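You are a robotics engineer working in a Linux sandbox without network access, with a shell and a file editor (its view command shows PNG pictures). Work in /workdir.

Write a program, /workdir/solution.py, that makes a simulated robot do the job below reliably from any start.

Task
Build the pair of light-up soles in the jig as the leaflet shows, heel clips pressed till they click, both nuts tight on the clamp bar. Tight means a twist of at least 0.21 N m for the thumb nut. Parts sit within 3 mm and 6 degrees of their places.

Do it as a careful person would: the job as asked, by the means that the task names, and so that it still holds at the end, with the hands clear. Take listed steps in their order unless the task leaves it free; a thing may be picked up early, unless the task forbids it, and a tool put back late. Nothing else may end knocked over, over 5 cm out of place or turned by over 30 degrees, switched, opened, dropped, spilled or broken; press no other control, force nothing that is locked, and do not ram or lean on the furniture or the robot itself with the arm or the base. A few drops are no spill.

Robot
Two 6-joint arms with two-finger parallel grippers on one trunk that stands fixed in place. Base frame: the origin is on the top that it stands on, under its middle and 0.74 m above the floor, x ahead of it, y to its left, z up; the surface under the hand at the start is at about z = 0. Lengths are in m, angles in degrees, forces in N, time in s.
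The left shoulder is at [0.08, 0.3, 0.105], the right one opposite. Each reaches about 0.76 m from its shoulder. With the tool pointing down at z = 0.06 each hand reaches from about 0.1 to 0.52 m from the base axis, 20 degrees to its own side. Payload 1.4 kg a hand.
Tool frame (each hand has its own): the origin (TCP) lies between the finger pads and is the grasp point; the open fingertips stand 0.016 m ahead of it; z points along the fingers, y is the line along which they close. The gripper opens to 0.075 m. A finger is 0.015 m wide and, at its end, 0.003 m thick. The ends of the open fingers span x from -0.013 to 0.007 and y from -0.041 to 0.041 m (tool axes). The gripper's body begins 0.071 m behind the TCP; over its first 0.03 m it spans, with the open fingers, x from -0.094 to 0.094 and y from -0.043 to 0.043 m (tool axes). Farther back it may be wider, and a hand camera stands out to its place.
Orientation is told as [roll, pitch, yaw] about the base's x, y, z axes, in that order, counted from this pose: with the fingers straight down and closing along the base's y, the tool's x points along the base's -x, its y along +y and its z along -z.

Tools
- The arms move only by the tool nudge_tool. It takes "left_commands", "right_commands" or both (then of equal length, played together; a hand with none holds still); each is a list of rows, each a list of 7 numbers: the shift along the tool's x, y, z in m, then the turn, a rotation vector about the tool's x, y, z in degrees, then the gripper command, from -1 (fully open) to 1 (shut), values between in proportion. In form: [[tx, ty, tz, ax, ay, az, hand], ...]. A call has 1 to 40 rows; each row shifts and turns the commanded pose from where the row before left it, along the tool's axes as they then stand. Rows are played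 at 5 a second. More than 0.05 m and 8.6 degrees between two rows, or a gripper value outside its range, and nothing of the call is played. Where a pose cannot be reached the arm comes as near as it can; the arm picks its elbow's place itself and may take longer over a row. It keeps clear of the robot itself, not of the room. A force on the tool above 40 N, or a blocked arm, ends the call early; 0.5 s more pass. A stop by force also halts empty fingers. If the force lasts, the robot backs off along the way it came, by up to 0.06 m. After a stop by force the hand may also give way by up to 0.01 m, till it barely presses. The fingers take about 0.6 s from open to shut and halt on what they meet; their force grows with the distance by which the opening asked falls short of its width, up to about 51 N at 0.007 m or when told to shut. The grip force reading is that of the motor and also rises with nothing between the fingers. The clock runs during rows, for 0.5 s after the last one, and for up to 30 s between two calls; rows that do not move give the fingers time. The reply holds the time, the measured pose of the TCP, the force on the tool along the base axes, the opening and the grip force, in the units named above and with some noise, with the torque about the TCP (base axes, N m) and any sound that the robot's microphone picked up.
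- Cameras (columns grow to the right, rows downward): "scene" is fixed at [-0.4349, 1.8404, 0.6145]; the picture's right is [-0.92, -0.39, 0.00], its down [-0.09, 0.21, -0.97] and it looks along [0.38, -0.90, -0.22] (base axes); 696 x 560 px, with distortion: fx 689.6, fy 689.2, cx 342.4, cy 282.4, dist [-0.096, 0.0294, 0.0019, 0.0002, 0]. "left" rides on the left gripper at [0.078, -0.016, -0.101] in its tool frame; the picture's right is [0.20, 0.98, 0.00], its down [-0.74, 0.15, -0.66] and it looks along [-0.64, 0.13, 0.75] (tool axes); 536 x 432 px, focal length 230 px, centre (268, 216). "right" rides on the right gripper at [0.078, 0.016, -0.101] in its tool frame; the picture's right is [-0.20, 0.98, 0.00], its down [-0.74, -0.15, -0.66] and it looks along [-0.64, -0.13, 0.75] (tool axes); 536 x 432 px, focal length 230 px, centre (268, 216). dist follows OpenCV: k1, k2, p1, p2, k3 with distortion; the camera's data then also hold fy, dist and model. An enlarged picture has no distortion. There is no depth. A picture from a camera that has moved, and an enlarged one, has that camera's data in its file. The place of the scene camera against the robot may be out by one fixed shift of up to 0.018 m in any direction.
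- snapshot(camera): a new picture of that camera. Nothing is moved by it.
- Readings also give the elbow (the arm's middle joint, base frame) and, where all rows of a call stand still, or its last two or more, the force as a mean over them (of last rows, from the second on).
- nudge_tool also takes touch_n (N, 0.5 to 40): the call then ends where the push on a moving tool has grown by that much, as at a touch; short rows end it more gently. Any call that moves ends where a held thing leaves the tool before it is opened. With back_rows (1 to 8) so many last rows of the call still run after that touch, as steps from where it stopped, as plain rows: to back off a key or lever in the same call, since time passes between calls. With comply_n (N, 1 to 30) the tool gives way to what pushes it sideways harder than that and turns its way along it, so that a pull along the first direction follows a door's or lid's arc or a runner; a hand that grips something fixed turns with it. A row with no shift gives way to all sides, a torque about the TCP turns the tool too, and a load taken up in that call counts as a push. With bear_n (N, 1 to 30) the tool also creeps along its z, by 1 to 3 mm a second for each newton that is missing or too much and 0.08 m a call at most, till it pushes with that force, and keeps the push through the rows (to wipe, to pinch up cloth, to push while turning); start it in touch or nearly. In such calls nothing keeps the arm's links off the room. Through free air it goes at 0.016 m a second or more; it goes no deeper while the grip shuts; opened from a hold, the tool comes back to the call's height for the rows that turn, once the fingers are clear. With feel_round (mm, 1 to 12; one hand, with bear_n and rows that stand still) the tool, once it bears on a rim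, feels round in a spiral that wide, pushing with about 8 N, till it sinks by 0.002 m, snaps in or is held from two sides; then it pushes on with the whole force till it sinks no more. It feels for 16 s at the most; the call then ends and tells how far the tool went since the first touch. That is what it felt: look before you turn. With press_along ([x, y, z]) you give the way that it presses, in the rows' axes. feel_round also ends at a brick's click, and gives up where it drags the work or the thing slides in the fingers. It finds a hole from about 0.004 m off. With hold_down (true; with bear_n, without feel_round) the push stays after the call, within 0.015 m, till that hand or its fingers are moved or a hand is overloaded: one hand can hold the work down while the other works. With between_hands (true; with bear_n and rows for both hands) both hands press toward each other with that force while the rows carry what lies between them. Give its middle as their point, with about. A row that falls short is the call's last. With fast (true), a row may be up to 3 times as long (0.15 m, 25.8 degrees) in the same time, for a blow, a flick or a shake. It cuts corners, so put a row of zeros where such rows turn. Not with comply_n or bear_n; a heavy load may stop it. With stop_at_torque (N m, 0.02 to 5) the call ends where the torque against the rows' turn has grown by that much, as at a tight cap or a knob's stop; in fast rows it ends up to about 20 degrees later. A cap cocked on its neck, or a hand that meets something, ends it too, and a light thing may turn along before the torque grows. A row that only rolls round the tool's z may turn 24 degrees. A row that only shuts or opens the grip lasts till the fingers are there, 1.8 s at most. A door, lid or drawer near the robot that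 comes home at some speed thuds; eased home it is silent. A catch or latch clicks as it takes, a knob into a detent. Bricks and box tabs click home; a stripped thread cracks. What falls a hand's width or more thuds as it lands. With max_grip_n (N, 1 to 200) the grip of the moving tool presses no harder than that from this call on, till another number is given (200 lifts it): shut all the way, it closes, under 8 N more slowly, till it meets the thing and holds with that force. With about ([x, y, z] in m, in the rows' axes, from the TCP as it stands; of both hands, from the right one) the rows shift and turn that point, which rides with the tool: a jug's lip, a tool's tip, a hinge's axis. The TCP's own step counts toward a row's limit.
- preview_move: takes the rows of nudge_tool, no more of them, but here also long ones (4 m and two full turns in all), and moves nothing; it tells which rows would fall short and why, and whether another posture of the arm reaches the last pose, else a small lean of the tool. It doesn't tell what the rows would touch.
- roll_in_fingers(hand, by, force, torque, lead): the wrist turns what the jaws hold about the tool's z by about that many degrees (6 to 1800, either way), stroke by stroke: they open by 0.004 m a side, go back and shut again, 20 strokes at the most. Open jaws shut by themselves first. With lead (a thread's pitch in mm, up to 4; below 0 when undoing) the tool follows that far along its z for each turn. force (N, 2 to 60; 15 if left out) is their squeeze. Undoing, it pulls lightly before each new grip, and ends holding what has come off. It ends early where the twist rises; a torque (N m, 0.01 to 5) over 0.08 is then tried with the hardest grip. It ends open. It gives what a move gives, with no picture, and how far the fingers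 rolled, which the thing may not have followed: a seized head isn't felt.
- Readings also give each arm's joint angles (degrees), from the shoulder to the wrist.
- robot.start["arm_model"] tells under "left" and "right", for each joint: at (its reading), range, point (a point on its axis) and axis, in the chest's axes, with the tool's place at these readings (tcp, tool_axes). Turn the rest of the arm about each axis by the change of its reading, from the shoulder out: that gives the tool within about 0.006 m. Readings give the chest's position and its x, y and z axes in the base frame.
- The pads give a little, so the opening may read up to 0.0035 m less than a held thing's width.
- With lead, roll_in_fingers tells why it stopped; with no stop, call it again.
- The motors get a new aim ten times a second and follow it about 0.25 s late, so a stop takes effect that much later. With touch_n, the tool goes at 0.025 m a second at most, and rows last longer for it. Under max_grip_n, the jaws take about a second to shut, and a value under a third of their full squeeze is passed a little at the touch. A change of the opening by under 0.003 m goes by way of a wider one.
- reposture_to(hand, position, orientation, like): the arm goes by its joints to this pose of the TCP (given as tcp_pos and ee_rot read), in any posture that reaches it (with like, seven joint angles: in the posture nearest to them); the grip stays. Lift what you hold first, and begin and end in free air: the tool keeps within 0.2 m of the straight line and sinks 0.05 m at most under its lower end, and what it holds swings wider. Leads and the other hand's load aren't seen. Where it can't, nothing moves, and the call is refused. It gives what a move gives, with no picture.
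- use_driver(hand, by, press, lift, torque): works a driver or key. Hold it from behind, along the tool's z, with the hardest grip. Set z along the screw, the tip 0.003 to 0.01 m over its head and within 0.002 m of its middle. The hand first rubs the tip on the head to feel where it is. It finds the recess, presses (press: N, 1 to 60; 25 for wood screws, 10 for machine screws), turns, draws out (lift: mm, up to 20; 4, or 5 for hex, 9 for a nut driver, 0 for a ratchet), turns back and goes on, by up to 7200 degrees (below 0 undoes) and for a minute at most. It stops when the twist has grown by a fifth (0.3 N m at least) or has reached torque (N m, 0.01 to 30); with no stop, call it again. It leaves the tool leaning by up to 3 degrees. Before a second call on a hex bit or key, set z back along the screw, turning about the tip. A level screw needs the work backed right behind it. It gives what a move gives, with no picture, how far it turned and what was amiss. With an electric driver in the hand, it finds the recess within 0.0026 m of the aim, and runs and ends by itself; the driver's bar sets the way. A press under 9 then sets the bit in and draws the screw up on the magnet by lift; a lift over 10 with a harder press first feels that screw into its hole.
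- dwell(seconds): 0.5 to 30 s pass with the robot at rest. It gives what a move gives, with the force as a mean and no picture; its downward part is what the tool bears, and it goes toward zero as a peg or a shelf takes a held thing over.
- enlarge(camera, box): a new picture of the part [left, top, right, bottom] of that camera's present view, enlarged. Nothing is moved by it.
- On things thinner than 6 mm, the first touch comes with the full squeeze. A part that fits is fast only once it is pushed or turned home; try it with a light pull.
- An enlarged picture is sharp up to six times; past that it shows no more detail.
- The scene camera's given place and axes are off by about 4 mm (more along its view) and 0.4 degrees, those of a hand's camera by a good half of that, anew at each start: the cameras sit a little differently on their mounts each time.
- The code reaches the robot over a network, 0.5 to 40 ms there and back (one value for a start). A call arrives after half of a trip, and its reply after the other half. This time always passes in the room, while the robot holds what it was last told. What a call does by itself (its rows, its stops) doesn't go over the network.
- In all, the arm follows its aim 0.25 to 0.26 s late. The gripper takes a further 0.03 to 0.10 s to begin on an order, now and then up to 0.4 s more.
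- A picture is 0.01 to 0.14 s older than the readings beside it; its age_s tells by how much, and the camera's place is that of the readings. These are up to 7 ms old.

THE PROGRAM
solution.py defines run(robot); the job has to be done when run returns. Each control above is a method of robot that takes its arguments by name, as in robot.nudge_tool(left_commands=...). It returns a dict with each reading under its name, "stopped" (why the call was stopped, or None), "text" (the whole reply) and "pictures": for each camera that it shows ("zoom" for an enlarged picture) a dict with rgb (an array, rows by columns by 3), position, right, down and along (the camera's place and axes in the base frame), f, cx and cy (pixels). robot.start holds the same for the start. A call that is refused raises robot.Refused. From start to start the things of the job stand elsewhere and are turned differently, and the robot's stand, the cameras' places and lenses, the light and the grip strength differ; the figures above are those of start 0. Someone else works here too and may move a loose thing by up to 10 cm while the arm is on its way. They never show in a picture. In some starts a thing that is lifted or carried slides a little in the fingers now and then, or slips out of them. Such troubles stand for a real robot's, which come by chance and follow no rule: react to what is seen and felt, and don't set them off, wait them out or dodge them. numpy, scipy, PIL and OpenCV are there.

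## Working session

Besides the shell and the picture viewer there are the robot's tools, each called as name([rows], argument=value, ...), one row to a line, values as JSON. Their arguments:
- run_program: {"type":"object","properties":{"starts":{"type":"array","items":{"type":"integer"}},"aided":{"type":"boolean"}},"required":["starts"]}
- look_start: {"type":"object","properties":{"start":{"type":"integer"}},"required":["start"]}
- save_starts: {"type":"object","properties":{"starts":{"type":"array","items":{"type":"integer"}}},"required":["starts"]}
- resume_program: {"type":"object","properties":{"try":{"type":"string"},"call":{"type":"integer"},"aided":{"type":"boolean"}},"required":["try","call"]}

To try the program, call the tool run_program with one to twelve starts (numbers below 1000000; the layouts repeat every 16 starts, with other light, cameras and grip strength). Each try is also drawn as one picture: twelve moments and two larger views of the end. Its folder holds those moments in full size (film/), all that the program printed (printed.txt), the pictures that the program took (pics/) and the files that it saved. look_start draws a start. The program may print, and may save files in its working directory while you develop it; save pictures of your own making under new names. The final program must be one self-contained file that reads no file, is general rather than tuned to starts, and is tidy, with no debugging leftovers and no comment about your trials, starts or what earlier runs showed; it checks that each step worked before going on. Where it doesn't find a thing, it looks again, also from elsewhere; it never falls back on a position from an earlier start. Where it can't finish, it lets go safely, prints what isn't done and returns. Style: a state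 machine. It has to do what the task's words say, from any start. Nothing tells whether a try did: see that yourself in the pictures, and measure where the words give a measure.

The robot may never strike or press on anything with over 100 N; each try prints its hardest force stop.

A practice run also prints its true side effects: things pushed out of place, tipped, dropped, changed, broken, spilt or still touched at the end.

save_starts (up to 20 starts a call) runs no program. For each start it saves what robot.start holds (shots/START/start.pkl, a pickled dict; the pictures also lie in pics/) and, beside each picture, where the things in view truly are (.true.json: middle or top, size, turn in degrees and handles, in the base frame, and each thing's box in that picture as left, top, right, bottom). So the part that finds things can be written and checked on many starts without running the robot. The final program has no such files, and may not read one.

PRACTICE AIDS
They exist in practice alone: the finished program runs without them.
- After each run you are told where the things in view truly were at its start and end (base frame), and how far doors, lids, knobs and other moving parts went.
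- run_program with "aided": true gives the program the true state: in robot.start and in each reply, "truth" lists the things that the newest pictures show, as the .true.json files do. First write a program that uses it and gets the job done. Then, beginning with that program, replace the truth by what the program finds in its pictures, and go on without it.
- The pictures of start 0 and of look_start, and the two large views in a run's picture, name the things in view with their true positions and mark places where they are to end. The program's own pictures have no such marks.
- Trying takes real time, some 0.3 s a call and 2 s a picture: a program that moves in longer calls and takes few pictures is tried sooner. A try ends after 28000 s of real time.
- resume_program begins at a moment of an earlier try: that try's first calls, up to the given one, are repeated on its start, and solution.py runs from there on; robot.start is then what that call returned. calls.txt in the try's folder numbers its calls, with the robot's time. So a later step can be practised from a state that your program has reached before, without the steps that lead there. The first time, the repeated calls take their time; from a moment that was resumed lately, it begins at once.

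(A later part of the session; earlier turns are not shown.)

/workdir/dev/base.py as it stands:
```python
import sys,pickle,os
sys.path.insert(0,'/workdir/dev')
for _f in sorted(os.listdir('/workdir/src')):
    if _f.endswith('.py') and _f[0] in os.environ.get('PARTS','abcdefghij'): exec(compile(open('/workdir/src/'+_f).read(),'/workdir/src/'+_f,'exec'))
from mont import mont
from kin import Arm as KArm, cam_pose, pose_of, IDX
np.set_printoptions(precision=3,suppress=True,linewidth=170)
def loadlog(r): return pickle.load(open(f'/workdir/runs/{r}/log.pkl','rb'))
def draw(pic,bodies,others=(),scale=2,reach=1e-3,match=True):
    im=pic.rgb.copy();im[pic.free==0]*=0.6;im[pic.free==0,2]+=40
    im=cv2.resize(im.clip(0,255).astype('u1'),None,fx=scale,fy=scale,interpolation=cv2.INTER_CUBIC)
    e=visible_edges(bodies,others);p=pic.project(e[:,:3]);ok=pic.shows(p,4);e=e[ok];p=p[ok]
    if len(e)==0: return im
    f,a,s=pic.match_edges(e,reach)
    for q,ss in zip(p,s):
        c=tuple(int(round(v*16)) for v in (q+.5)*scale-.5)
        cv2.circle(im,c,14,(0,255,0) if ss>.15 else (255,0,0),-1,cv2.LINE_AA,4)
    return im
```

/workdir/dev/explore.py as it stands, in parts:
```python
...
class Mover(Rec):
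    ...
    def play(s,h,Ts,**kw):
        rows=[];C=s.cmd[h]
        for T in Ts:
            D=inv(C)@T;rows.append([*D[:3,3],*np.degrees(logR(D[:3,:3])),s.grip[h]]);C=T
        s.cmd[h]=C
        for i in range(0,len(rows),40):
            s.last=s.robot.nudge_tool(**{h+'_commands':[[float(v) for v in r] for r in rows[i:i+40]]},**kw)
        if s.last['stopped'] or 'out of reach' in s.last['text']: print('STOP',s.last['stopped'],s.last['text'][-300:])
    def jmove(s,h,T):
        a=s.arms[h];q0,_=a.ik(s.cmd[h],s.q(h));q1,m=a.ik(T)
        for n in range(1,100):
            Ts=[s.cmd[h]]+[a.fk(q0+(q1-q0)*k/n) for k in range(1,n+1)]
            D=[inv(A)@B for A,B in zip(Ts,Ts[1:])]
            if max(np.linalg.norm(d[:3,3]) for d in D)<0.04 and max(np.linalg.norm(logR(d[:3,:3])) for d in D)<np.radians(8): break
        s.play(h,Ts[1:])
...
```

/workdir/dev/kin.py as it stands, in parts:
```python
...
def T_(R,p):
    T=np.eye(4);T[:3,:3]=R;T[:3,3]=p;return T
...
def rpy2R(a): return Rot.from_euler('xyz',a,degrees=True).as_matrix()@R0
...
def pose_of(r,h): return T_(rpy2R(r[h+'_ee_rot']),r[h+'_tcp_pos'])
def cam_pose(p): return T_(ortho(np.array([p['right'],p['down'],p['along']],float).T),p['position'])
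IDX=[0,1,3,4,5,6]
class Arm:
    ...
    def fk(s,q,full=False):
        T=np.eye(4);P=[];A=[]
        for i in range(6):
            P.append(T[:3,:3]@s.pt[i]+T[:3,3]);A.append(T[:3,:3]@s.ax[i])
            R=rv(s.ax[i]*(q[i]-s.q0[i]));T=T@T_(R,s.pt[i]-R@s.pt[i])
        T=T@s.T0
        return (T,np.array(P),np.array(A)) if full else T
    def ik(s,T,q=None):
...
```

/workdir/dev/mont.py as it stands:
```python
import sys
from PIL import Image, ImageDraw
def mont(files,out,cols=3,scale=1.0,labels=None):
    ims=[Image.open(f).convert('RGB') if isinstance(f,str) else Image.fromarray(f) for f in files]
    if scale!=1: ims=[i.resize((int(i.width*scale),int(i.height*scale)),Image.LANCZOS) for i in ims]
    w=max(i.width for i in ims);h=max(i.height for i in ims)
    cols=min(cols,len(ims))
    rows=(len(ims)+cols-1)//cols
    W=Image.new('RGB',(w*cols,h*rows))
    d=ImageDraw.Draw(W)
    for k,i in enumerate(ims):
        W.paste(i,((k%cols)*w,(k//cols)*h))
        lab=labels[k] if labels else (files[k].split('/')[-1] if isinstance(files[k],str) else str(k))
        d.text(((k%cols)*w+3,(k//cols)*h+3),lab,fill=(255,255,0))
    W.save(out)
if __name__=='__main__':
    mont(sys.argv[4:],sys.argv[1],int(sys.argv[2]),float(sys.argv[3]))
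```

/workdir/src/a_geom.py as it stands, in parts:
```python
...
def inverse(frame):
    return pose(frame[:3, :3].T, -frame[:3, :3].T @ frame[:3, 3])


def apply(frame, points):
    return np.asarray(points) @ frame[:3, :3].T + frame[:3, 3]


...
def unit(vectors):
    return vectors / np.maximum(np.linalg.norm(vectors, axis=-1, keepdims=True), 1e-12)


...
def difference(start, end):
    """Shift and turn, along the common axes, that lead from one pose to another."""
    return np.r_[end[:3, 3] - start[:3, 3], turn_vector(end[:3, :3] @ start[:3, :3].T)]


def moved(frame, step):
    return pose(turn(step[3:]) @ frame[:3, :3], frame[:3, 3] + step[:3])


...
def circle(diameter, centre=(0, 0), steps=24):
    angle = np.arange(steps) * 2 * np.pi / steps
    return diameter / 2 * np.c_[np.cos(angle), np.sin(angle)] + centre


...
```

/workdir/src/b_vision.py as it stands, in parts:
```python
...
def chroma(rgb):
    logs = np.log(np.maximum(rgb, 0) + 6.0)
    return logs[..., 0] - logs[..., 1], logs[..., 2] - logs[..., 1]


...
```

```bash
cd /workdir; cat dev/layouts.py; python3 dev/layouts.py; ls -la tmp
```

```text
import json,sys,numpy as np,cv2
col={'lilac outsole':(160,100,220),'white midsole':(255,255,255),'light module':(0,200,0),'arch shank':(120,120,120),'gel pad':(255,140,0),'pink insole':(255,160,200),'clamp bar':(255,0,0),'heel clip':(60,120,255),'thumb nut':(200,180,0)}
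S=300
W=np.zeros((4*240,4*520,3),np.uint8)
for s in range(16):
    t=json.load(open(f'shots/{s}/pics/000_scene.true.json'))['things']
    im=np.zeros((240,520,3),np.uint8)+30
    P=lambda x,y:(int(260-y*S),int(230-x*S))
    for y in(.3,-.3): cv2.circle(im,P(.06,y),10,(200,200,200),1); cv2.circle(im,P(.06,y),int(.55*S),(70,70,70),1)
    for x in t:
        a=np.radians(x['yaw']);R=np.array([[np.cos(a),-np.sin(a)],[np.sin(a),np.cos(a)]])
        c=np.array([[1,1],[1,-1],[-1,-1],[-1,1]])*np.array(x['size'][:2])/2
        p=c@R.T+x['centre'][:2]
        cv2.polylines(im,[np.array([P(*q) for q in p])],True,col[x['name']],1)
    cv2.putText(im,str(s),(5,20),0,.6,(255,255,255))
    W[(s//4)*240:(s//4+1)*240,(s%4)*520:(s%4+1)*520]=im
    print(s,[ (x['centre'][:2],x['yaw']) for x in t if x['name'] in('lilac outsole','clamp bar')], json.load(open(f'shots/{s}/pics/000_scene.json'))['position'])
cv2.imwrite('tmp/a.png',W[...,::-1])
0 [([0.305, -0.354], -86.0), ([0.305, 0.054], -93.0), ([0.476, -0.164], -88.0)] [-0.4349, 1.8404, 0.6145]
1 [([0.255, 0.046], -86.0), ([0.255, 0.454], -93.0), ([0.479, 0.09], 92.0)] [-0.636, -0.7246, 0.5758]
2 [([0.255, 0.046], -86.0), ([0.264, 0.461], -89.0), ([0.448, 0.226], -87.0)] [-0.0627, 1.1578, 0.4437]
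3 [([0.255, -0.354], -86.0), ([0.231, 0.055], -93.0), ([0.45, -0.196], -103.0)] [-0.3863, 0.9076, 0.6582]
4 [([0.255, -0.354], -86.0), ([0.255, 0.054], -93.0), ([0.45, -0.161], -87.0)] [-0.2146, -1.4109, 0.5731]
5 [([0.255, 0.046], -86.0), ([0.215, 0.463], -90.0), ([0.428, 0.303], -82.0)] [-0.3846, -0.4101, 0.5412]
6 [([0.215, 0.045], -90.0), ([0.15, 0.433], 81.0), ([0.438, 0.269], -89.0)] [-0.1767, 1.0747, 0.5456]
7 [([0.254, -0.354], -86.0), ([0.255, 0.054], -93.0), ([0.428, -0.18], -88.0)] [-0.0891, -1.0197, 0.4898]
8 [([0.243, -0.351], 97.0), ([0.246, 0.052], -91.0), ([0.456, -0.228], -95.0)] [-0.3756, -1.2544, 0.4578]
9 [([0.203, -0.335], 89.0), ([0.226, 0.059], -89.0), ([0.427, -0.16], 87.0)] [-0.3067, -1.2425, 0.5699]
10 [([0.292, -0.352], -90.0), ([0.305, 0.054], -93.0), ([0.49, -0.087], 82.0)] [0.0775, -0.8766, 0.9123]
11 [([0.236, 0.099], -93.0), ([0.305, 0.504], -93.0), ([0.48, 0.214], -89.0)] [-0.1839, 1.1819, 0.347]
12 [([0.305, -0.354], -86.0), ([0.29, 0.057], -92.0), ([0.492, -0.156], -101.0)] [-0.096, -1.0234, 0.3785]
13 [([0.255, -0.354], -86.0), ([0.255, 0.054], -93.0), ([0.421, -0.217], -92.0)] [-0.28, -0.9448, 0.3428]
14 [([0.255, -0.354], -86.0), ([0.273, 0.105], 132.0), ([0.428, -0.136], -87.0)] [-0.2294, 0.5775, 0.5709]
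15 [([0.255, -0.354], -86.0), ([0.255, 0.054], -93.0), ([0.449, -0.179], -83.0)] [-0.6151, 0.7683, 0.7273]
total 2314832
drwxr-xr-x 2 agent agent      4096 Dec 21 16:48 .
drwxr-xr-x 9 agent agent      4096 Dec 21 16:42 ..
-rw-r--r-- 1 agent agent    146224 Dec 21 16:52 a.png
-rw-r--r-- 1 agent agent   2375059 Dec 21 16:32 b.png
-rw-r--r-- 1 agent agent 639851137 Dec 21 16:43 jig0.pkl
-rw-r--r-- 1 agent agent 422982821 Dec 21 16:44 jig1.pkl
-rw-r--r-- 1 agent agent 422982711 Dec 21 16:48 jig2.pkl
-rw-r--r-- 1 agent agent   8156193 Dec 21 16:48 kin0.pkl
-rw-r--r-- 1 agent agent 443645615 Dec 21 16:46 parts0.pkl
-rw-r--r-- 1 agent agent 430204616 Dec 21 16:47 parts1.pkl
```

View /workdir/tmp/a.png

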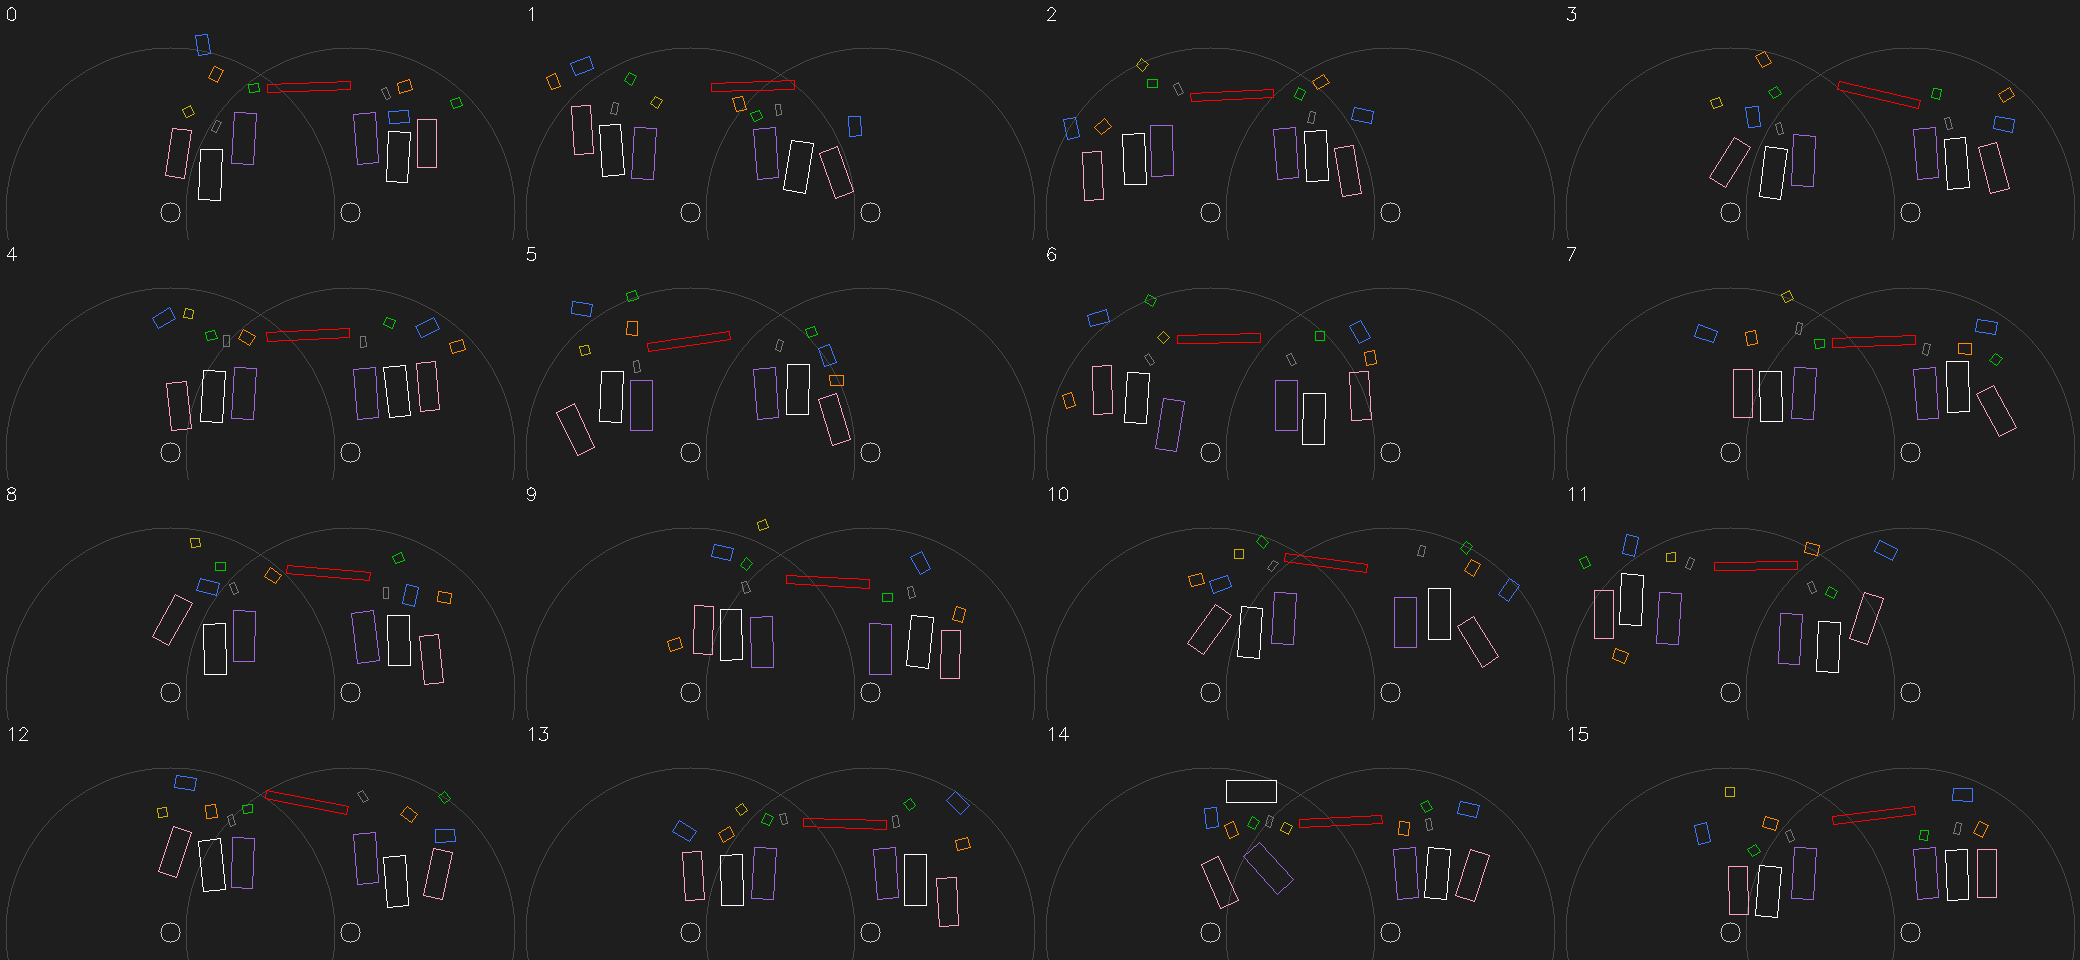

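```bash
cd /workdir; rm tmp/jig0.pkl tmp/jig1.pkl tmp/parts0.pkl; df -h /workdir /tmp; du -sh runs shots pics; python3 - <<'E'
import pickle
S=pickle.load(open('shots/0/start.pkl','rb'))
print(S['arm_model']['right'])
E
```

```text
Filesystem      Size  Used Avail Use% Mounted on
/dev/vda        252G  2.7G   79G   4% /
/dev/vda        252G  2.7G   79G   4% /
397M	runs
126M	shots
4.0K	pics
{'at': [0.38, 26.12, 0.0, 72.03, 82.8, 89.84, 0.47], 'range': [[-148.0, 173.0], [-88.0, 118.0], [0.0, 0.0], [2.0, 175.0], [-88.0, 88.0], [2.0, 178.0], [-118.0, 118.0]], 'point': [[0.06, -0.3, -0.0409], [0.08, -0.2998, 0.0], [0.08, -0.2998, 0.0], [0.1962, -0.2991, 0.2371], [0.4472, -0.2974, 0.2617], [0.4855, -0.2972, 0.1871], [0.4454, -0.2974, 0.1525]], 'axis': [[0.0, 0.0, 1.0], [-0.0066, 1.0, 0.0], [0.0, 0.0, 0.0], [-0.0066, 1.0, 0.0], [-0.0066, 1.0, 0.0], [-0.9998, -0.0066, 0.0166], [-0.0166, 0.0026, -0.9999]], 'slides': [False, False, False, False, False, False, False], 'tcp': [0.3993, -0.2969, 0.0222], 'tool_axes': [[-0.9999, 0.0016, 0.0166], [0.0017, 1.0, 0.0026], [-0.0166, 0.0026, -0.9999]]}
```

```bash
cd /workdir; cat > solution.py <<'E'
import sys
sys.path.insert(0,'/workdir/dev')
from explore import *
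def run(robot):
    m=Mover(robot);h='right';a=m.arms[h];rec=[]
    T=T_(rpy2R([0,0,0]),[0.30,-0.12,0.11]);m.jmove(h,T)
    q,_=a.ik(T)
    def note(tag):
        rec.append(dict(tag=tag,cmd=m.cmd[h].copy(),read={k:v for k,v in m.last.items() if k not in('pictures','text','truth')}))
    note('arrive')
    for k in range(3): m.last=robot.dwell(seconds=2);note('dwell')
    for j in range(6):
        st=np.radians(.15 if j<3 else .3)
        for s in [1]*6+[-1]*12+[1]*6:
            q[j]+=s*st;m.play(h,[a.fk(q)]);note('j%d'%j)
    rng=np.random.default_rng(0)
    for k in range(50):
        q2=q+np.radians(rng.normal(size=6)*np.array([.5,.5,.5,1,1,1]));m.play(h,[a.fk(q2)]);note('rand')
    for k in range(25):
        T=T_(rpy2R([0,0,rng.uniform(-40,90)]),[rng.uniform(.2,.4),rng.uniform(-.3,-.05),rng.uniform(.1,.13)]);m.jmove(h,T);note('big')
        m.last=robot.dwell(seconds=1);note('bigdwell')
    pickle.dump((robot.start,rec),open('rec.pkl','wb'))
E
```

```text
(no output)
```

run_program(starts=[4,7])

```text
start 4: the program ran to its end; ended at 238 s after 248 calls; force stops 0; side effects: none; picture: runs/007_start4/film.png
truly, at the start (base frame, m): lilac outsole middle [0.255, -0.354, 0.006], turned -86.0 degrees; white midsole middle [0.245, 0.157, 0.012], turned -93.0 degrees; light module middle [0.449, 0.162, 0.006], turned -165.0 degrees; arch shank middle [0.429, 0.112, 0.006], turned -89.0 degrees; gel pad middle [0.441, 0.044, 0.006], turned 60.0 degrees; pink insole middle [0.213, 0.27, 0.02], turned -84.0 degrees; lilac outsole middle [0.255, 0.054, 0.006], turned -93.0 degrees; white midsole middle [0.262, -0.458, 0.012], turned -84.0 degrees; light module middle [0.491, -0.431, 0.006], turned -22.0 degrees; arch shank middle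 [0.428, -0.344, 0.006], turned -88.0 degrees; gel pad middle [0.412, -0.659, 0.006], turned 107.0 degrees; pink insole middle [0.278, -0.56, 0.02], turned -86.0 degrees; clamp bar middle [0.45, -0.161, 0.006], turned -87.0 degrees; heel clip middle [0.506, 0.319, 0.01], turned 121.0 degrees; thumb nut middle [0.521, 0.238, 0.008], turned -100.0 degrees; heel clip middle [0.476, -0.558, 0.01], turned -63.0 degrees
truly, at the end (base frame, m): lilac outsole middle [0.255, -0.354, 0.006], turned -86.0 degrees; white midsole middle [0.245, 0.157, 0.012], turned -93.0 degrees; light module middle [0.449, 0.162, 0.006], turned -165.0 degrees; arch shank middle [0.429, 0.112, 0.006], turned -89.0 degrees; gel pad middle [0.441, 0.044, 0.006], turned 60.0 degrees; pink insole middle [0.213, 0.27, 0.02], turned -84.0 degrees; lilac outsole middle [0.255, 0.054, 0.006], turned -93.0 degrees; white midsole middle [0.262, -0.458, 0.012], turned -84.0 degrees; light module middle [0.491, -0.431, 0.006], turned -22.0 degrees; arch shank middle [0.428, -0.344, 0.006], turned -88.0 degrees; gel pad middle [0.412, -0.659, 0.006], turned 107.0 degrees; pink insole middle [0.278, -0.56, 0.02], turned -86.0 degrees; clamp bar middle [0.45, -0.161, 0.006], turned -87.0 degrees; heel clip middle [0.506, 0.319, 0.01], turned 121.0 degrees; thumb nut middle [0.521, 0.238, 0.008], turned -100.0 degrees; heel clip middle [0.476, -0.558, 0.01], turned -63.0 degrees

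start 7: the program ran to its end; ended at 240 s after 248 calls; force stops 0; side effects: none; picture: runs/007_start7/film.png
truly, at the start (base frame, m): lilac outsole middle [0.254, -0.354, 0.006], turned -86.0 degrees; white midsole middle [0.245, 0.164, 0.012], turned -89.0 degrees; light module middle [0.421, 0.001, 0.006], turned 5.0 degrees; arch shank middle [0.471, 0.07, 0.006], turned -98.0 degrees; gel pad middle [0.441, 0.228, 0.006], turned -169.0 degrees; pink insole middle [0.255, 0.256, 0.02], turned -90.0 degrees; lilac outsole middle [0.255, 0.054, 0.006], turned -93.0 degrees; white midsole middle [0.277, -0.46, 0.012], turned -89.0 degrees; light module middle [0.368, -0.587, 0.006], turned 51.0 degrees; arch shank middle [0.403, -0.354, 0.006], turned -105.0 degrees; gel pad middle [0.404, -0.484, 0.006], turned -91.0 degrees; pink insole middle [0.196, -0.588, 0.02], turned -61.0 degrees; clamp bar middle [0.428, -0.18, 0.006], turned -88.0 degrees; heel clip middle [0.454, 0.381, 0.01], turned -109.0 degrees; thumb nut middle [0.579, 0.109, 0.008], turned -65.0 degrees; heel clip middle [0.477, -0.555, 0.01], turned 83.0 degrees
truly, at the end (base frame, m): lilac outsole middle [0.254, -0.354, 0.006], turned -86.0 degrees; white midsole middle [0.245, 0.164, 0.012], turned -89.0 degrees; light module middle [0.421, 0.001, 0.006], turned 5.0 degrees; arch shank middle [0.471, 0.07, 0.006], turned -98.0 degrees; gel pad middle [0.441, 0.228, 0.006], turned -169.0 degrees; pink insole middle [0.255, 0.256, 0.02], turned -90.0 degrees; lilac outsole middle [0.255, 0.054, 0.006], turned -93.0 degrees; white midsole middle [0.277, -0.46, 0.012], turned -89.0 degrees; light module middle [0.368, -0.587, 0.006], turned 51.0 degrees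; arch shank middle [0.403, -0.354, 0.006], turned -105.0 degrees; gel pad middle [0.404, -0.484, 0.006], turned -91.0 degrees; pink insole middle [0.196, -0.588, 0.02], turned -61.0 degrees; clamp bar middle [0.428, -0.18, 0.006], turned -88.0 degrees; heel clip middle [0.454, 0.381, 0.01], turned -109.0 degrees; thumb nut middle [0.579, 0.109, 0.008], turned -65.0 degrees; heel clip middle [0.477, -0.555, 0.01], turned 83.0 degrees
```

```bash
cd /workdir/dev; cat > an_fric.py <<'E'
from base import *
h='right'
for run in('007_start4','007_start7'):
    S,rec=pickle.load(open(f'/workdir/runs/{run}/rec.pkl','rb'));a=KArm(S,h);X=[]
    for r in rec:
        qr=np.radians(np.array(r['read'][h+'_joint angles'])[IDX]);q,_=a.ik(pose_of(r['read'],h),qr);qc,_=a.ik(r['cmd'],qr)
        T,P,A=a.fk(q,True);J=np.vstack([np.cross(A,T[:3,3]-P).T,A.T]);tau=J.T@np.r_[r['read'][h+'_ft_force'],r['read'][h+'_torque']]
        X.append((r['tag'],np.degrees(qc),np.degrees(q),tau,difference(r['cmd'],pose_of(r['read'],h))))
    if run.endswith('4'):
        for x in X[:4]: print(x[0],x[1]-x[2],x[3])
        for j in range(6):
            Y=[x for x in X if x[0]=='j%d'%j];q0=Y[0][1][j]
            print(j,'cmd',np.array([x[1][j]-q0 for x in Y]).round(2));print('  q  ',np.array([x[2][j]-q0 for x in Y]).round(2));print('  tau',np.array([x[3][j] for x in Y]).round(2))
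    Y=[x for x in X if x[0]=='rand'];E=np.array([x[1]-x[2] for x in Y]);Tq=np.array([x[3] for x in Y])
    print('rand pct',np.percentile(E,[5,25,50,75,95],axis=0).round(2));print([np.polyfit(E[:,j],Tq[:,j],1).round(2) for j in range(6)],[np.corrcoef(E[:,j],Tq[:,j])[0,1].round(2) for j in range(6)])
    Y=[x for x in X if x[0].startswith('big')]
    for k in range(0,16,2): print((Y[k][1]-Y[k-2][1]).round(0),(Y[k][1]-Y[k][2]).round(2),(Y[k+1][1]-Y[k+1][2]).round(2),(Y[k][4][:3]*1e3).round(1))
E
python3 an_fric.py
```

```text
arrive [ 0.063  0.277  0.099 -0.683  0.074  0.264] [ 0.135  0.039 -0.077 -0.124 -0.082  0.016]
dwell [ 0.08   0.217  0.157 -0.766  0.128  0.281] [ 0.041 -0.027  0.06   0.057 -0.056  0.03 ]
dwell [ 0.08   0.217  0.157 -0.766  0.128  0.281] [ 0.02  -0.082 -0.063  0.013 -0.043 -0.02 ]
dwell [ 0.071  0.236  0.133 -0.761  0.128  0.272] [-0.087  0.022 -0.163 -0.182  0.019  0.019]
0 cmd [ 0.    0.15  0.3   0.45  0.6   0.75  0.6   0.45  0.3   0.15 -0.   -0.15 -0.3  -0.45 -0.6  -0.75 -0.9  -1.05 -0.9  -0.75 -0.6  -0.45 -0.3  -0.15]
  q   [-0.28 -0.03  0.08  0.24  0.42  0.6   0.56  0.56  0.4   0.22  0.21 -0.03 -0.15 -0.19 -0.53 -0.55 -0.79 -0.97 -0.91 -0.91 -0.71 -0.65 -0.45 -0.27]
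  tau [ 0.01 -0.04 -0.09 -0.21 -0.08 -0.1  -0.31  0.07  0.07  0.03 -0.09 -0.05  0.13  0.08 -0.01 -0.04  0.02  0.19  0.06  0.07  0.07 -0.06  0.05 -0.05]
1 cmd [ 0.    0.15  0.3   0.45  0.6   0.75  0.6   0.45  0.3   0.15  0.   -0.15 -0.3  -0.45 -0.6  -0.75 -0.9  -1.05 -0.9  -0.75 -0.6  -0.45 -0.3  -0.15]
  q   [-0.26 -0.24  0.21  0.22  0.32  0.41  0.42  0.53  0.52  0.12  0.1   0.1  -0.29 -0.28 -0.31 -0.67 -0.59 -0.63 -0.67 -0.75 -0.67 -0.65 -0.61 -0.54]
  tau [ 0.22 -0.1  -0.11 -0.14  0.28 -0.11  0.27  0.04 -0.18 -0.12 -0.    0.16 -0.    0.16  0.1  -0.05  0.32  0.19 -0.02  0.15 -0.23 -0.14  0.07  0.02]
2 cmd [ 0.    0.15  0.3   0.45  0.6   0.75  0.6   0.45  0.3   0.15  0.   -0.15 -0.3  -0.45 -0.6  -0.75 -0.9  -1.05 -0.9  -0.75 -0.6  -0.45 -0.3  -0.15]
  q   [-0.38  0.01  0.01  0.51  0.72  0.85  0.75  0.76  0.43  0.52  0.47  0.24 -0.06  0.05 -0.17 -0.46 -0.56 -0.79 -0.77 -0.53 -0.51 -0.51 -0.57 -0.25]
  tau [ 0.23 -0.03 -0.33  0.49 -0.31 -0.17 -0.24  0.08  0.42 -0.08  0.64  0.24 -0.8  -0.33  0.2   0.21  0.04 -0.07 -0.36 -0.16  0.36 -0.31 -0.01  0.01]
3 cmd [ 0.   0.3  0.6  0.9  1.2  1.5  1.2  0.9  0.6  0.3 -0.  -0.3 -0.6 -0.9 -1.2 -1.5 -1.8 -2.1 -1.8 -1.5 -1.2 -0.9 -0.6 -0.3]
  q   [-0.29 -0.18  0.59  0.61  1.28  1.29  1.28  1.04  0.62  0.4  -0.27 -0.03 -0.38 -0.62 -0.65 -1.24 -1.38 -1.8  -1.98 -1.9  -1.63 -1.47 -0.92 -0.84]
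  tau [ 0.35 -0.01  0.21 -0.18 -0.17 -0.32 -0.03  0.3   0.22 -0.47 -0.15  0.31  0.42 -0.63  0.09  0.11 -0.26  0.4  -0.22 -0.41 -0.18 -0.3  -0.02 -0.34]
4 cmd [ 0.   0.3  0.6  0.9  1.2  1.5  1.2  0.9  0.6  0.3 -0.  -0.3 -0.6 -0.9 -1.2 -1.5 -1.8 -2.1 -1.8 -1.5 -1.2 -0.9 -0.6 -0.3]
  q   [-0.28  0.34  0.2   0.73  0.73  0.97  0.97  0.95  0.95  0.37  0.37 -0.13 -0.71 -0.63 -1.13 -1.21 -1.66 -1.66 -1.66 -1.66 -1.33 -1.3  -1.02 -0.8 ]
  tau [-0.15  0.03 -0.05 -0.    0.   -0.06  0.01 -0.02 -0.03  0.18  0.06 -0.01 -0.09 -0.   -0.03 -0.01 -0.01 -0.05  0.02  0.06  0.09  0.03 -0.09  0.04]
5 cmd [ 0.   0.3  0.6  0.9  1.2  1.5  1.2  0.9  0.6  0.3  0.  -0.3 -0.6 -0.9 -1.2 -1.5 -1.8 -2.1 -1.8 -1.5 -1.2 -0.9 -0.6 -0.3]
  q   [-0.41  0.08  0.15  0.53  0.73  1.1   1.1   0.95  0.63  0.34 -0.1  -0.11 -0.45 -0.72 -1.   -1.25 -1.49 -1.87 -1.89 -1.44 -1.54 -1.05 -0.6  -0.68]
  tau [ 0.02 -0.01  0.01 -0.02  0.02 -0.06 -0.03 -0.01 -0.01  0.06 -0.11 -0.02  0.01  0.01 -0.06  0.01 -0.01 -0.01  0.    0.01  0.04 -0.01 -0.09  0.02]
rand pct [[-0.39 -0.35 -0.58 -0.34 -0.34 -0.36]
 [-0.1  -0.1  -0.37 -0.16 -0.12 -0.14]
 [ 0.02  0.1  -0.13  0.07  0.02  0.01]
 [ 0.12  0.25  0.1   0.17  0.16  0.13]
 [ 0.28  0.52  0.35  0.39  0.28  0.36]]
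[array([ 0.01, -0.01]), array([-0.03,  0.04]), array([-0.35,  0.02]), array([-0.22,  0.04]), array([-0.12,  0.01]), array([-0.05, -0.01])] [np.float64(0.01), np.float64(-0.04), np.float64(-0.21), np.float64(-0.15), np.float64(-0.29), np.float64(-0.25)]
[ 28.  42. -45.   3.   0.  42.] [ 0.21  0.12  0.19 -0.21  0.27  0.14] [ 0.23  0.13  0.2  -0.23  0.27  0.06] [ 0.2 -0.5  1.4]
[-18. -26.  31.  -5.  -0.  44.] [-0.13 -0.17  0.21 -0.16 -0.06  0.1 ] [-0.14 -0.25  0.25 -0.23 -0.03  0.09] [0.1 0.3 0.3]
[-17.  14. -13.  -0.  -0. -28.] [-0.15  0.56 -0.5  -0.27  0.07 -0.65] [-0.23  0.61 -0.54 -0.17 -0.01 -0.33] [-3.7  0.9  0.7]
[35.  1. -0. -1.  0. 56.] [-0.47  0.36 -0.   -0.5   0.15 -0.28] [-0.44  0.36  0.02 -0.52  0.15 -0.26] [-3.6  0.5  2. ]
[-38.  12. -16.   4.  -0. -64.] [ 0.33  0.5  -0.55  0.3  -0.13 -0.05] [ 0.42  0.48 -0.5   0.27 -0.13 -0.06] [-1.  -2.3  0.4]
[ 32. -19.  25.  -6.   0.  52.] [ 0.12 -0.03  0.07  0.    0.22  0.28] [ 0.01 -0.06  0.09 -0.06  0.14  0.27] [0.2 0.1 0.2]
[-30.  22. -28.   6.  -0. -30.] [ 0.36  1.06 -1.07  0.18 -0.22  0.07] [ 0.38  1.14 -1.14  0.27 -0.23 -0.  ] [-3.3 -3.2  1.7]
[ 35. -21.  23.  -3.   0.  75.] [ 0.63  0.51 -0.57  0.21  0.23  0.81] [ 0.68  0.6  -0.66  0.22  0.23  0.76] [ 0.3 -3.1  0. ]
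rand pct [[-0.21 -0.33 -0.28 -0.27 -0.3  -0.22]
 [-0.08 -0.18 -0.1  -0.16 -0.12 -0.08]
 [ 0.01 -0.03 -0.04 -0.05  0.04  0.06]
 [ 0.08  0.19  0.11  0.    0.15  0.19]
 [ 0.27  0.4   0.32  0.16  0.33  0.37]]
[array([0.03, 0.02]), array([0.09, 0.04]), array([-0.67,  0.02]), array([-1.05, -0.08]), array([-0.06, -0.01]), array([0.02, 0.  ])] [np.float64(0.02), np.float64(0.1), np.float64(-0.27), np.float64(-0.47), np.float64(-0.14), np.float64(0.1)]
[ 28.  42. -45.   3.   0.  42.] [ 0.25  0.39 -0.22  0.06  0.22 -0.03] [ 0.26  0.37 -0.19  0.06  0.22 -0.02] [-0.1 -1.1  1.1]
[-18. -26.  31.  -5.  -0.  44.] [ 0.11  0.01  0.2  -0.14  0.19  0.24] [-0.03 -0.08  0.05  0.06  0.09  0.2 ] [0.2 0.1 0.9]
[-17.  14. -13.  -0.  -0. -28.] [ 0.28  0.27 -0.32  0.05 -0.   -0.02] [ 0.25  0.22 -0.26  0.04 -0.   -0.05] [-1.1 -1.4 -0.1]
[35.  1. -0. -1. -0. 56.] [ 0.08  0.21 -0.01 -0.05  0.14  0.36] [ 0.12  0.22 -0.01 -0.07  0.14  0.4 ] [-0.2 -0.4  1. ]
[-38.  12. -16.   4.   0. -64.] [ 0.3   0.48 -0.53  0.2   0.15 -0.09] [ 0.25  0.56 -0.58  0.31  0.09 -0.13] [-1.4 -1.3  0.4]
[ 32. -19.  25.  -6.  -0.  52.] [-0.08  0.11 -0.04 -0.01  0.08  0.08] [-0.09  0.13 -0.08  0.01  0.08  0.07] [-0.6  0.2  0.3]
[-30.  22. -28.   6.   0. -30.] [ 0.17  0.46 -0.52  0.36 -0.03 -0.12] [ 0.18  0.46 -0.52  0.36 -0.03 -0.21] [-0.5 -1.   0.3]
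[ 35. -21.  23.  -3.  -0.  75.] [ 0.12 -0.44  0.43 -0.23  0.16  0.4 ] [ 0.12 -0.46  0.43 -0.21  0.16  0.49] [0.7 0.4 0. ]
```

```bash
cd /workdir/dev; cat > fing1.py <<'E'
from base import *
from scipy.optimize import least_squares
V=[];cams=[]
for run in('005_start4','005_start1','005_start16'):
    L=loadlog(run)['log']
    for h in HANDS:
        cams.append(run+h)
        for e in L:
            if e['tag'] in('fing','fingz') and e['hand']==h:
                V.append(dict(c=len(cams)-1,C=inverse(pose_of(e['read'],h))@cam_pose(e['pic']),g=e['read'][h+'_finger_gap']*500,sh=e['pic'],h=h))
for k in range(36):
    S=pickle.load(open(f'/workdir/shots/{k}/start.pkl','rb'))
    for h in HANDS:
        cams.append(k);V.append(dict(c=len(cams)-1,C=inverse(pose_of(S,h))@cam_pose(S['pictures'][h]),g=S[h+'_finger_gap']*500,sh=S['pictures'][h],h=h))
# vertices: tipouter,kink,shoulder ; tipinner, far, farmid, farbase
X=np.array([[7.5,2,11.3],[7.8,6.,-15.3],[7.8,27,-50],[7.,-1,11.3],[-2,-1.4,10.7],[-6,-.8,0],[-12,1,-40]],float)
SEG=[(0,1,1),(1,2,1),(3,4,0),(4,5,0),(5,6,0)]
def pts(X,v,d):
    C=v['C']@moved(np.eye(4),np.r_[d[:3]*MM,d[3:]*DEG]);P=[];Q=[];I=[]
    for sg in(1,-1):
        Y=apply(inverse(C),(X*[1,sg,1]+[0,sg*v['g'],0])*MM);uv=Y[:,:2]/Y[:,2:]*v['sh']['f']+[v['sh']['cx']-.5,v['sh']['cy']-.5]
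        for a,b,outer in SEG:
            if not outer and v['g']<25: continue
            n=3 if a==3 else 8
            t=np.linspace(.15,.85,n)[:,None];P.append(uv[a]*(1-t)+uv[b]*t);d_=unit(uv[b]-uv[a]);Q.append(np.tile(np.array([d_[1],-d_[0]])*sg*(1 if outer else -1),(n,1)))
        if v['g']>5:
            up=unit((uv[0]-uv[1]));P.append([(uv[0]+uv[3])/2]);Q.append([up])
    return np.vstack(P),np.vstack(Q)
Dl=np.zeros((len(cams),6));Dl[0]=[0,0,0,0,0,0]
for it,reach in enumerate((9,7,5,3,2,1.5)):
    for v in V:
        p,n=pts(X,v,Dl[v['c']]);r=reach*v['sh']['f']/230*(1 if it<3 else .8);o=np.arange(-r-3,r+3,.25);rgb=v['sh']['rgb'].astype('f4')
        ln=cv2.remap(rgb,(p[:,None]+o[None,:,None]*n[:,None]).astype('f4'),None,cv2.INTER_LINEAR)
        a,b=chroma(ln);grey=(np.abs(a+.05)<.17)&(np.abs(b-.08)<.15)&(ln[...,1]<120)
        g=np.linalg.norm(ln[:,4:]-ln[:,:-4],axis=2)[:,8:-8];sc=g*grey[:,:-20]*(1-.8*grey[:,20:]);k=sc.argmax(1)
        v['f']=p+o[10:-10][k][:,None]*n;v['w']=(sc.max(1)>8)*(p>4).all(1)*(p<[530,425]).all(1)*(p[:,1]<216+85*v['sh']['f']/230)
    def rv_(X,v,d):
        p,n=pts(X,v,d);return np.sum((v['f']-p)*n,1)*v['w']/.4
    for gn in range(3):
        nx=X.size;N=nx+Dl.size;H=np.zeros((N,N));G=np.zeros(N);H[np.arange(nx),np.arange(nx)]+=1/3.**2
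        pr=np.tile(1/np.array([2,2,2.5,.25,.25,.25])**2,len(cams));H[np.arange(nx,N),np.arange(nx,N)]+=pr;G[nx:]-=pr*Dl.ravel();rs=[]
        for v in V:
            d=Dl[v['c']];r=rv_(X,v,d);w=1/(1+(r*.4/max(.6,reach*.3))**2)**2*.3;rs.append(r[v['w']>0]*.4)
            J=np.stack([(rv_(X+1e-3*np.eye(nx)[k].reshape(-1,3),v,d)-r)/1e-3 for k in range(nx)]+[(rv_(X,v,d+1e-3*np.eye(6)[k])-r)/1e-3 for k in range(6)],1)
            ix=np.r_[np.arange(nx),nx+6*v['c']+np.arange(6)];H[np.ix_(ix,ix)]+=J.T@(J*w[:,None]);G[ix]-=J.T@(w*r)
        st=np.linalg.solve(H,G);X+=st[:nx].reshape(-1,3);Dl+=st[nx:].reshape(-1,6)
    print(it,np.median(np.abs(np.concatenate(rs))),Dl.std(0),Dl[0::2].mean(0),Dl[1::2].mean(0))
print(X.round(2));print(Dl[:6])
ims=[]
for v in V[:3]+V[9:10]+V[11:13]+V[60:64]:
    im=v['sh']['rgb'].copy();p,n=pts(X,v,Dl[v['c']])
    for q in p: cv2.circle(im,tuple(int(round(a)) for a in q),1,(255,255,0),-1)
    ims.append(im[80:380])
mont(ims,'/workdir/tmp/a.png',4,.95)
E
time python3 fing1.py
```

```text
0 0.3328385290745185 [1.433 1.395 2.69  0.149 0.1   0.187] [ 0.385  0.132  0.166  0.041 -0.02  -0.068] [-0.36  -0.047 -0.129 -0.017  0.006  0.07 ]
1 0.23508375307572837 [1.481 1.493 2.769 0.115 0.085 0.142] [ 0.385  0.106  0.27   0.035 -0.029 -0.037] [-0.314  0.002 -0.133 -0.017  0.014  0.041]
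2 0.22589314365404237 [1.484 1.517 2.772 0.106 0.086 0.139] [ 0.306  0.099  0.232  0.032 -0.032 -0.003] [-0.222 -0.012 -0.156 -0.022  0.014  0.015]
3 0.1689580804275546 [1.448 1.517 2.767 0.1   0.083 0.136] [ 0.164  0.065  0.223  0.026 -0.015 -0.005] [-0.108 -0.022 -0.194 -0.022  0.006 -0.002]
4 0.16310352030339925 [1.428 1.523 2.766 0.095 0.076 0.123] [ 0.126  0.05   0.231  0.023 -0.009 -0.015] [-0.074 -0.018 -0.201 -0.019  0.003  0.001]
5 0.19757947000366258 [1.434 1.526 2.759 0.094 0.074 0.125] [ 0.122  0.045  0.227  0.019 -0.005 -0.008] [-0.063 -0.015 -0.197 -0.016 -0.     0.004]
[[  5.47   2.82  16.26]
 [  5.57   7.58 -10.87]
 [  5.73  24.43 -51.59]
 [  5.29   0.17  16.55]
 [ -5.63   0.09  16.22]
 [-18.48   0.12   1.97]
 [-45.6    1.95 -28.15]]
[[ 2.368  0.71   0.418 -0.155 -0.055  0.113]
 [-2.719 -1.913  0.391  0.079  0.011 -0.215]
 [-0.286  3.246  1.816 -0.226  0.172  0.002]
 [-0.246 -0.572  0.246 -0.196 -0.007  0.099]
 [ 2.736 -0.101  0.674  0.224  0.13   0.076]
 [-1.508  2.534  1.469 -0.104 -0.016 -0.038]]
real	1m16.920s
user	1m14.218s
sys	0m0.754s
```

View /workdir/tmp/a.png

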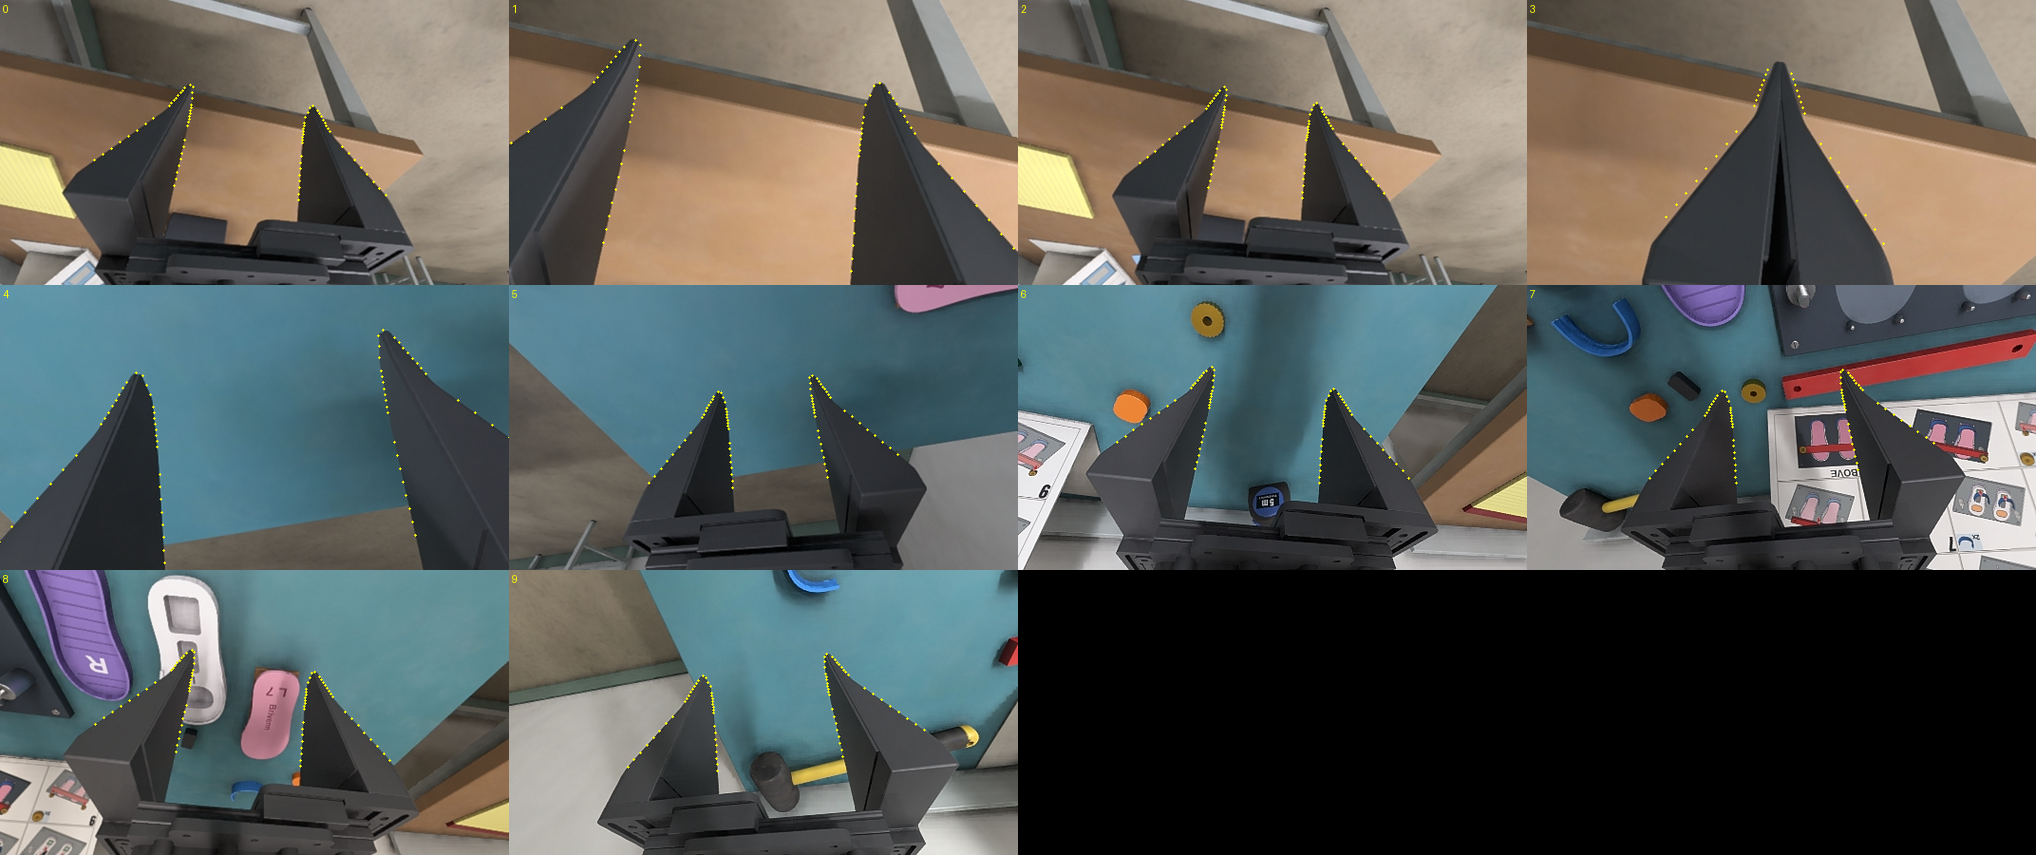

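```bash
cd /workdir/dev; cat > leaf.py <<'E'
from base import *
out,starts=pickle.load(open('/workdir/tmp/kin0.pkl','rb'))
L=loadlog('005_start4')['log'];ims=[];lab=[]
for o in out:
    if o['run']=='005_start4' and o['sup']>.8:
        rgb=L[o['i']]['pic']['rgb'];C=inverse(o['T'])
        P=np.array([[.24,y,0.0] for y in(-.2,.2)]+[[.45,y,.15] for y in(-.2,.2)]);X=apply(o['T'],P);uv=X[:,:2]/X[:,2:]*230+[268,216]
        n=((uv>0)&(uv<[536,300])).all(1)&(X[:,2]>0)
        if n.sum()>=2: ims.append((n.sum(),rgb,o['i']))
ims.sort(key=lambda t:-t[0]);mont([i[1] for i in ims[:6]],'/workdir/tmp/a.png',3,1.2,[str(i[2]) for i in ims[:6]])
E
python3 leaf.py
```

```text
(no output)
```

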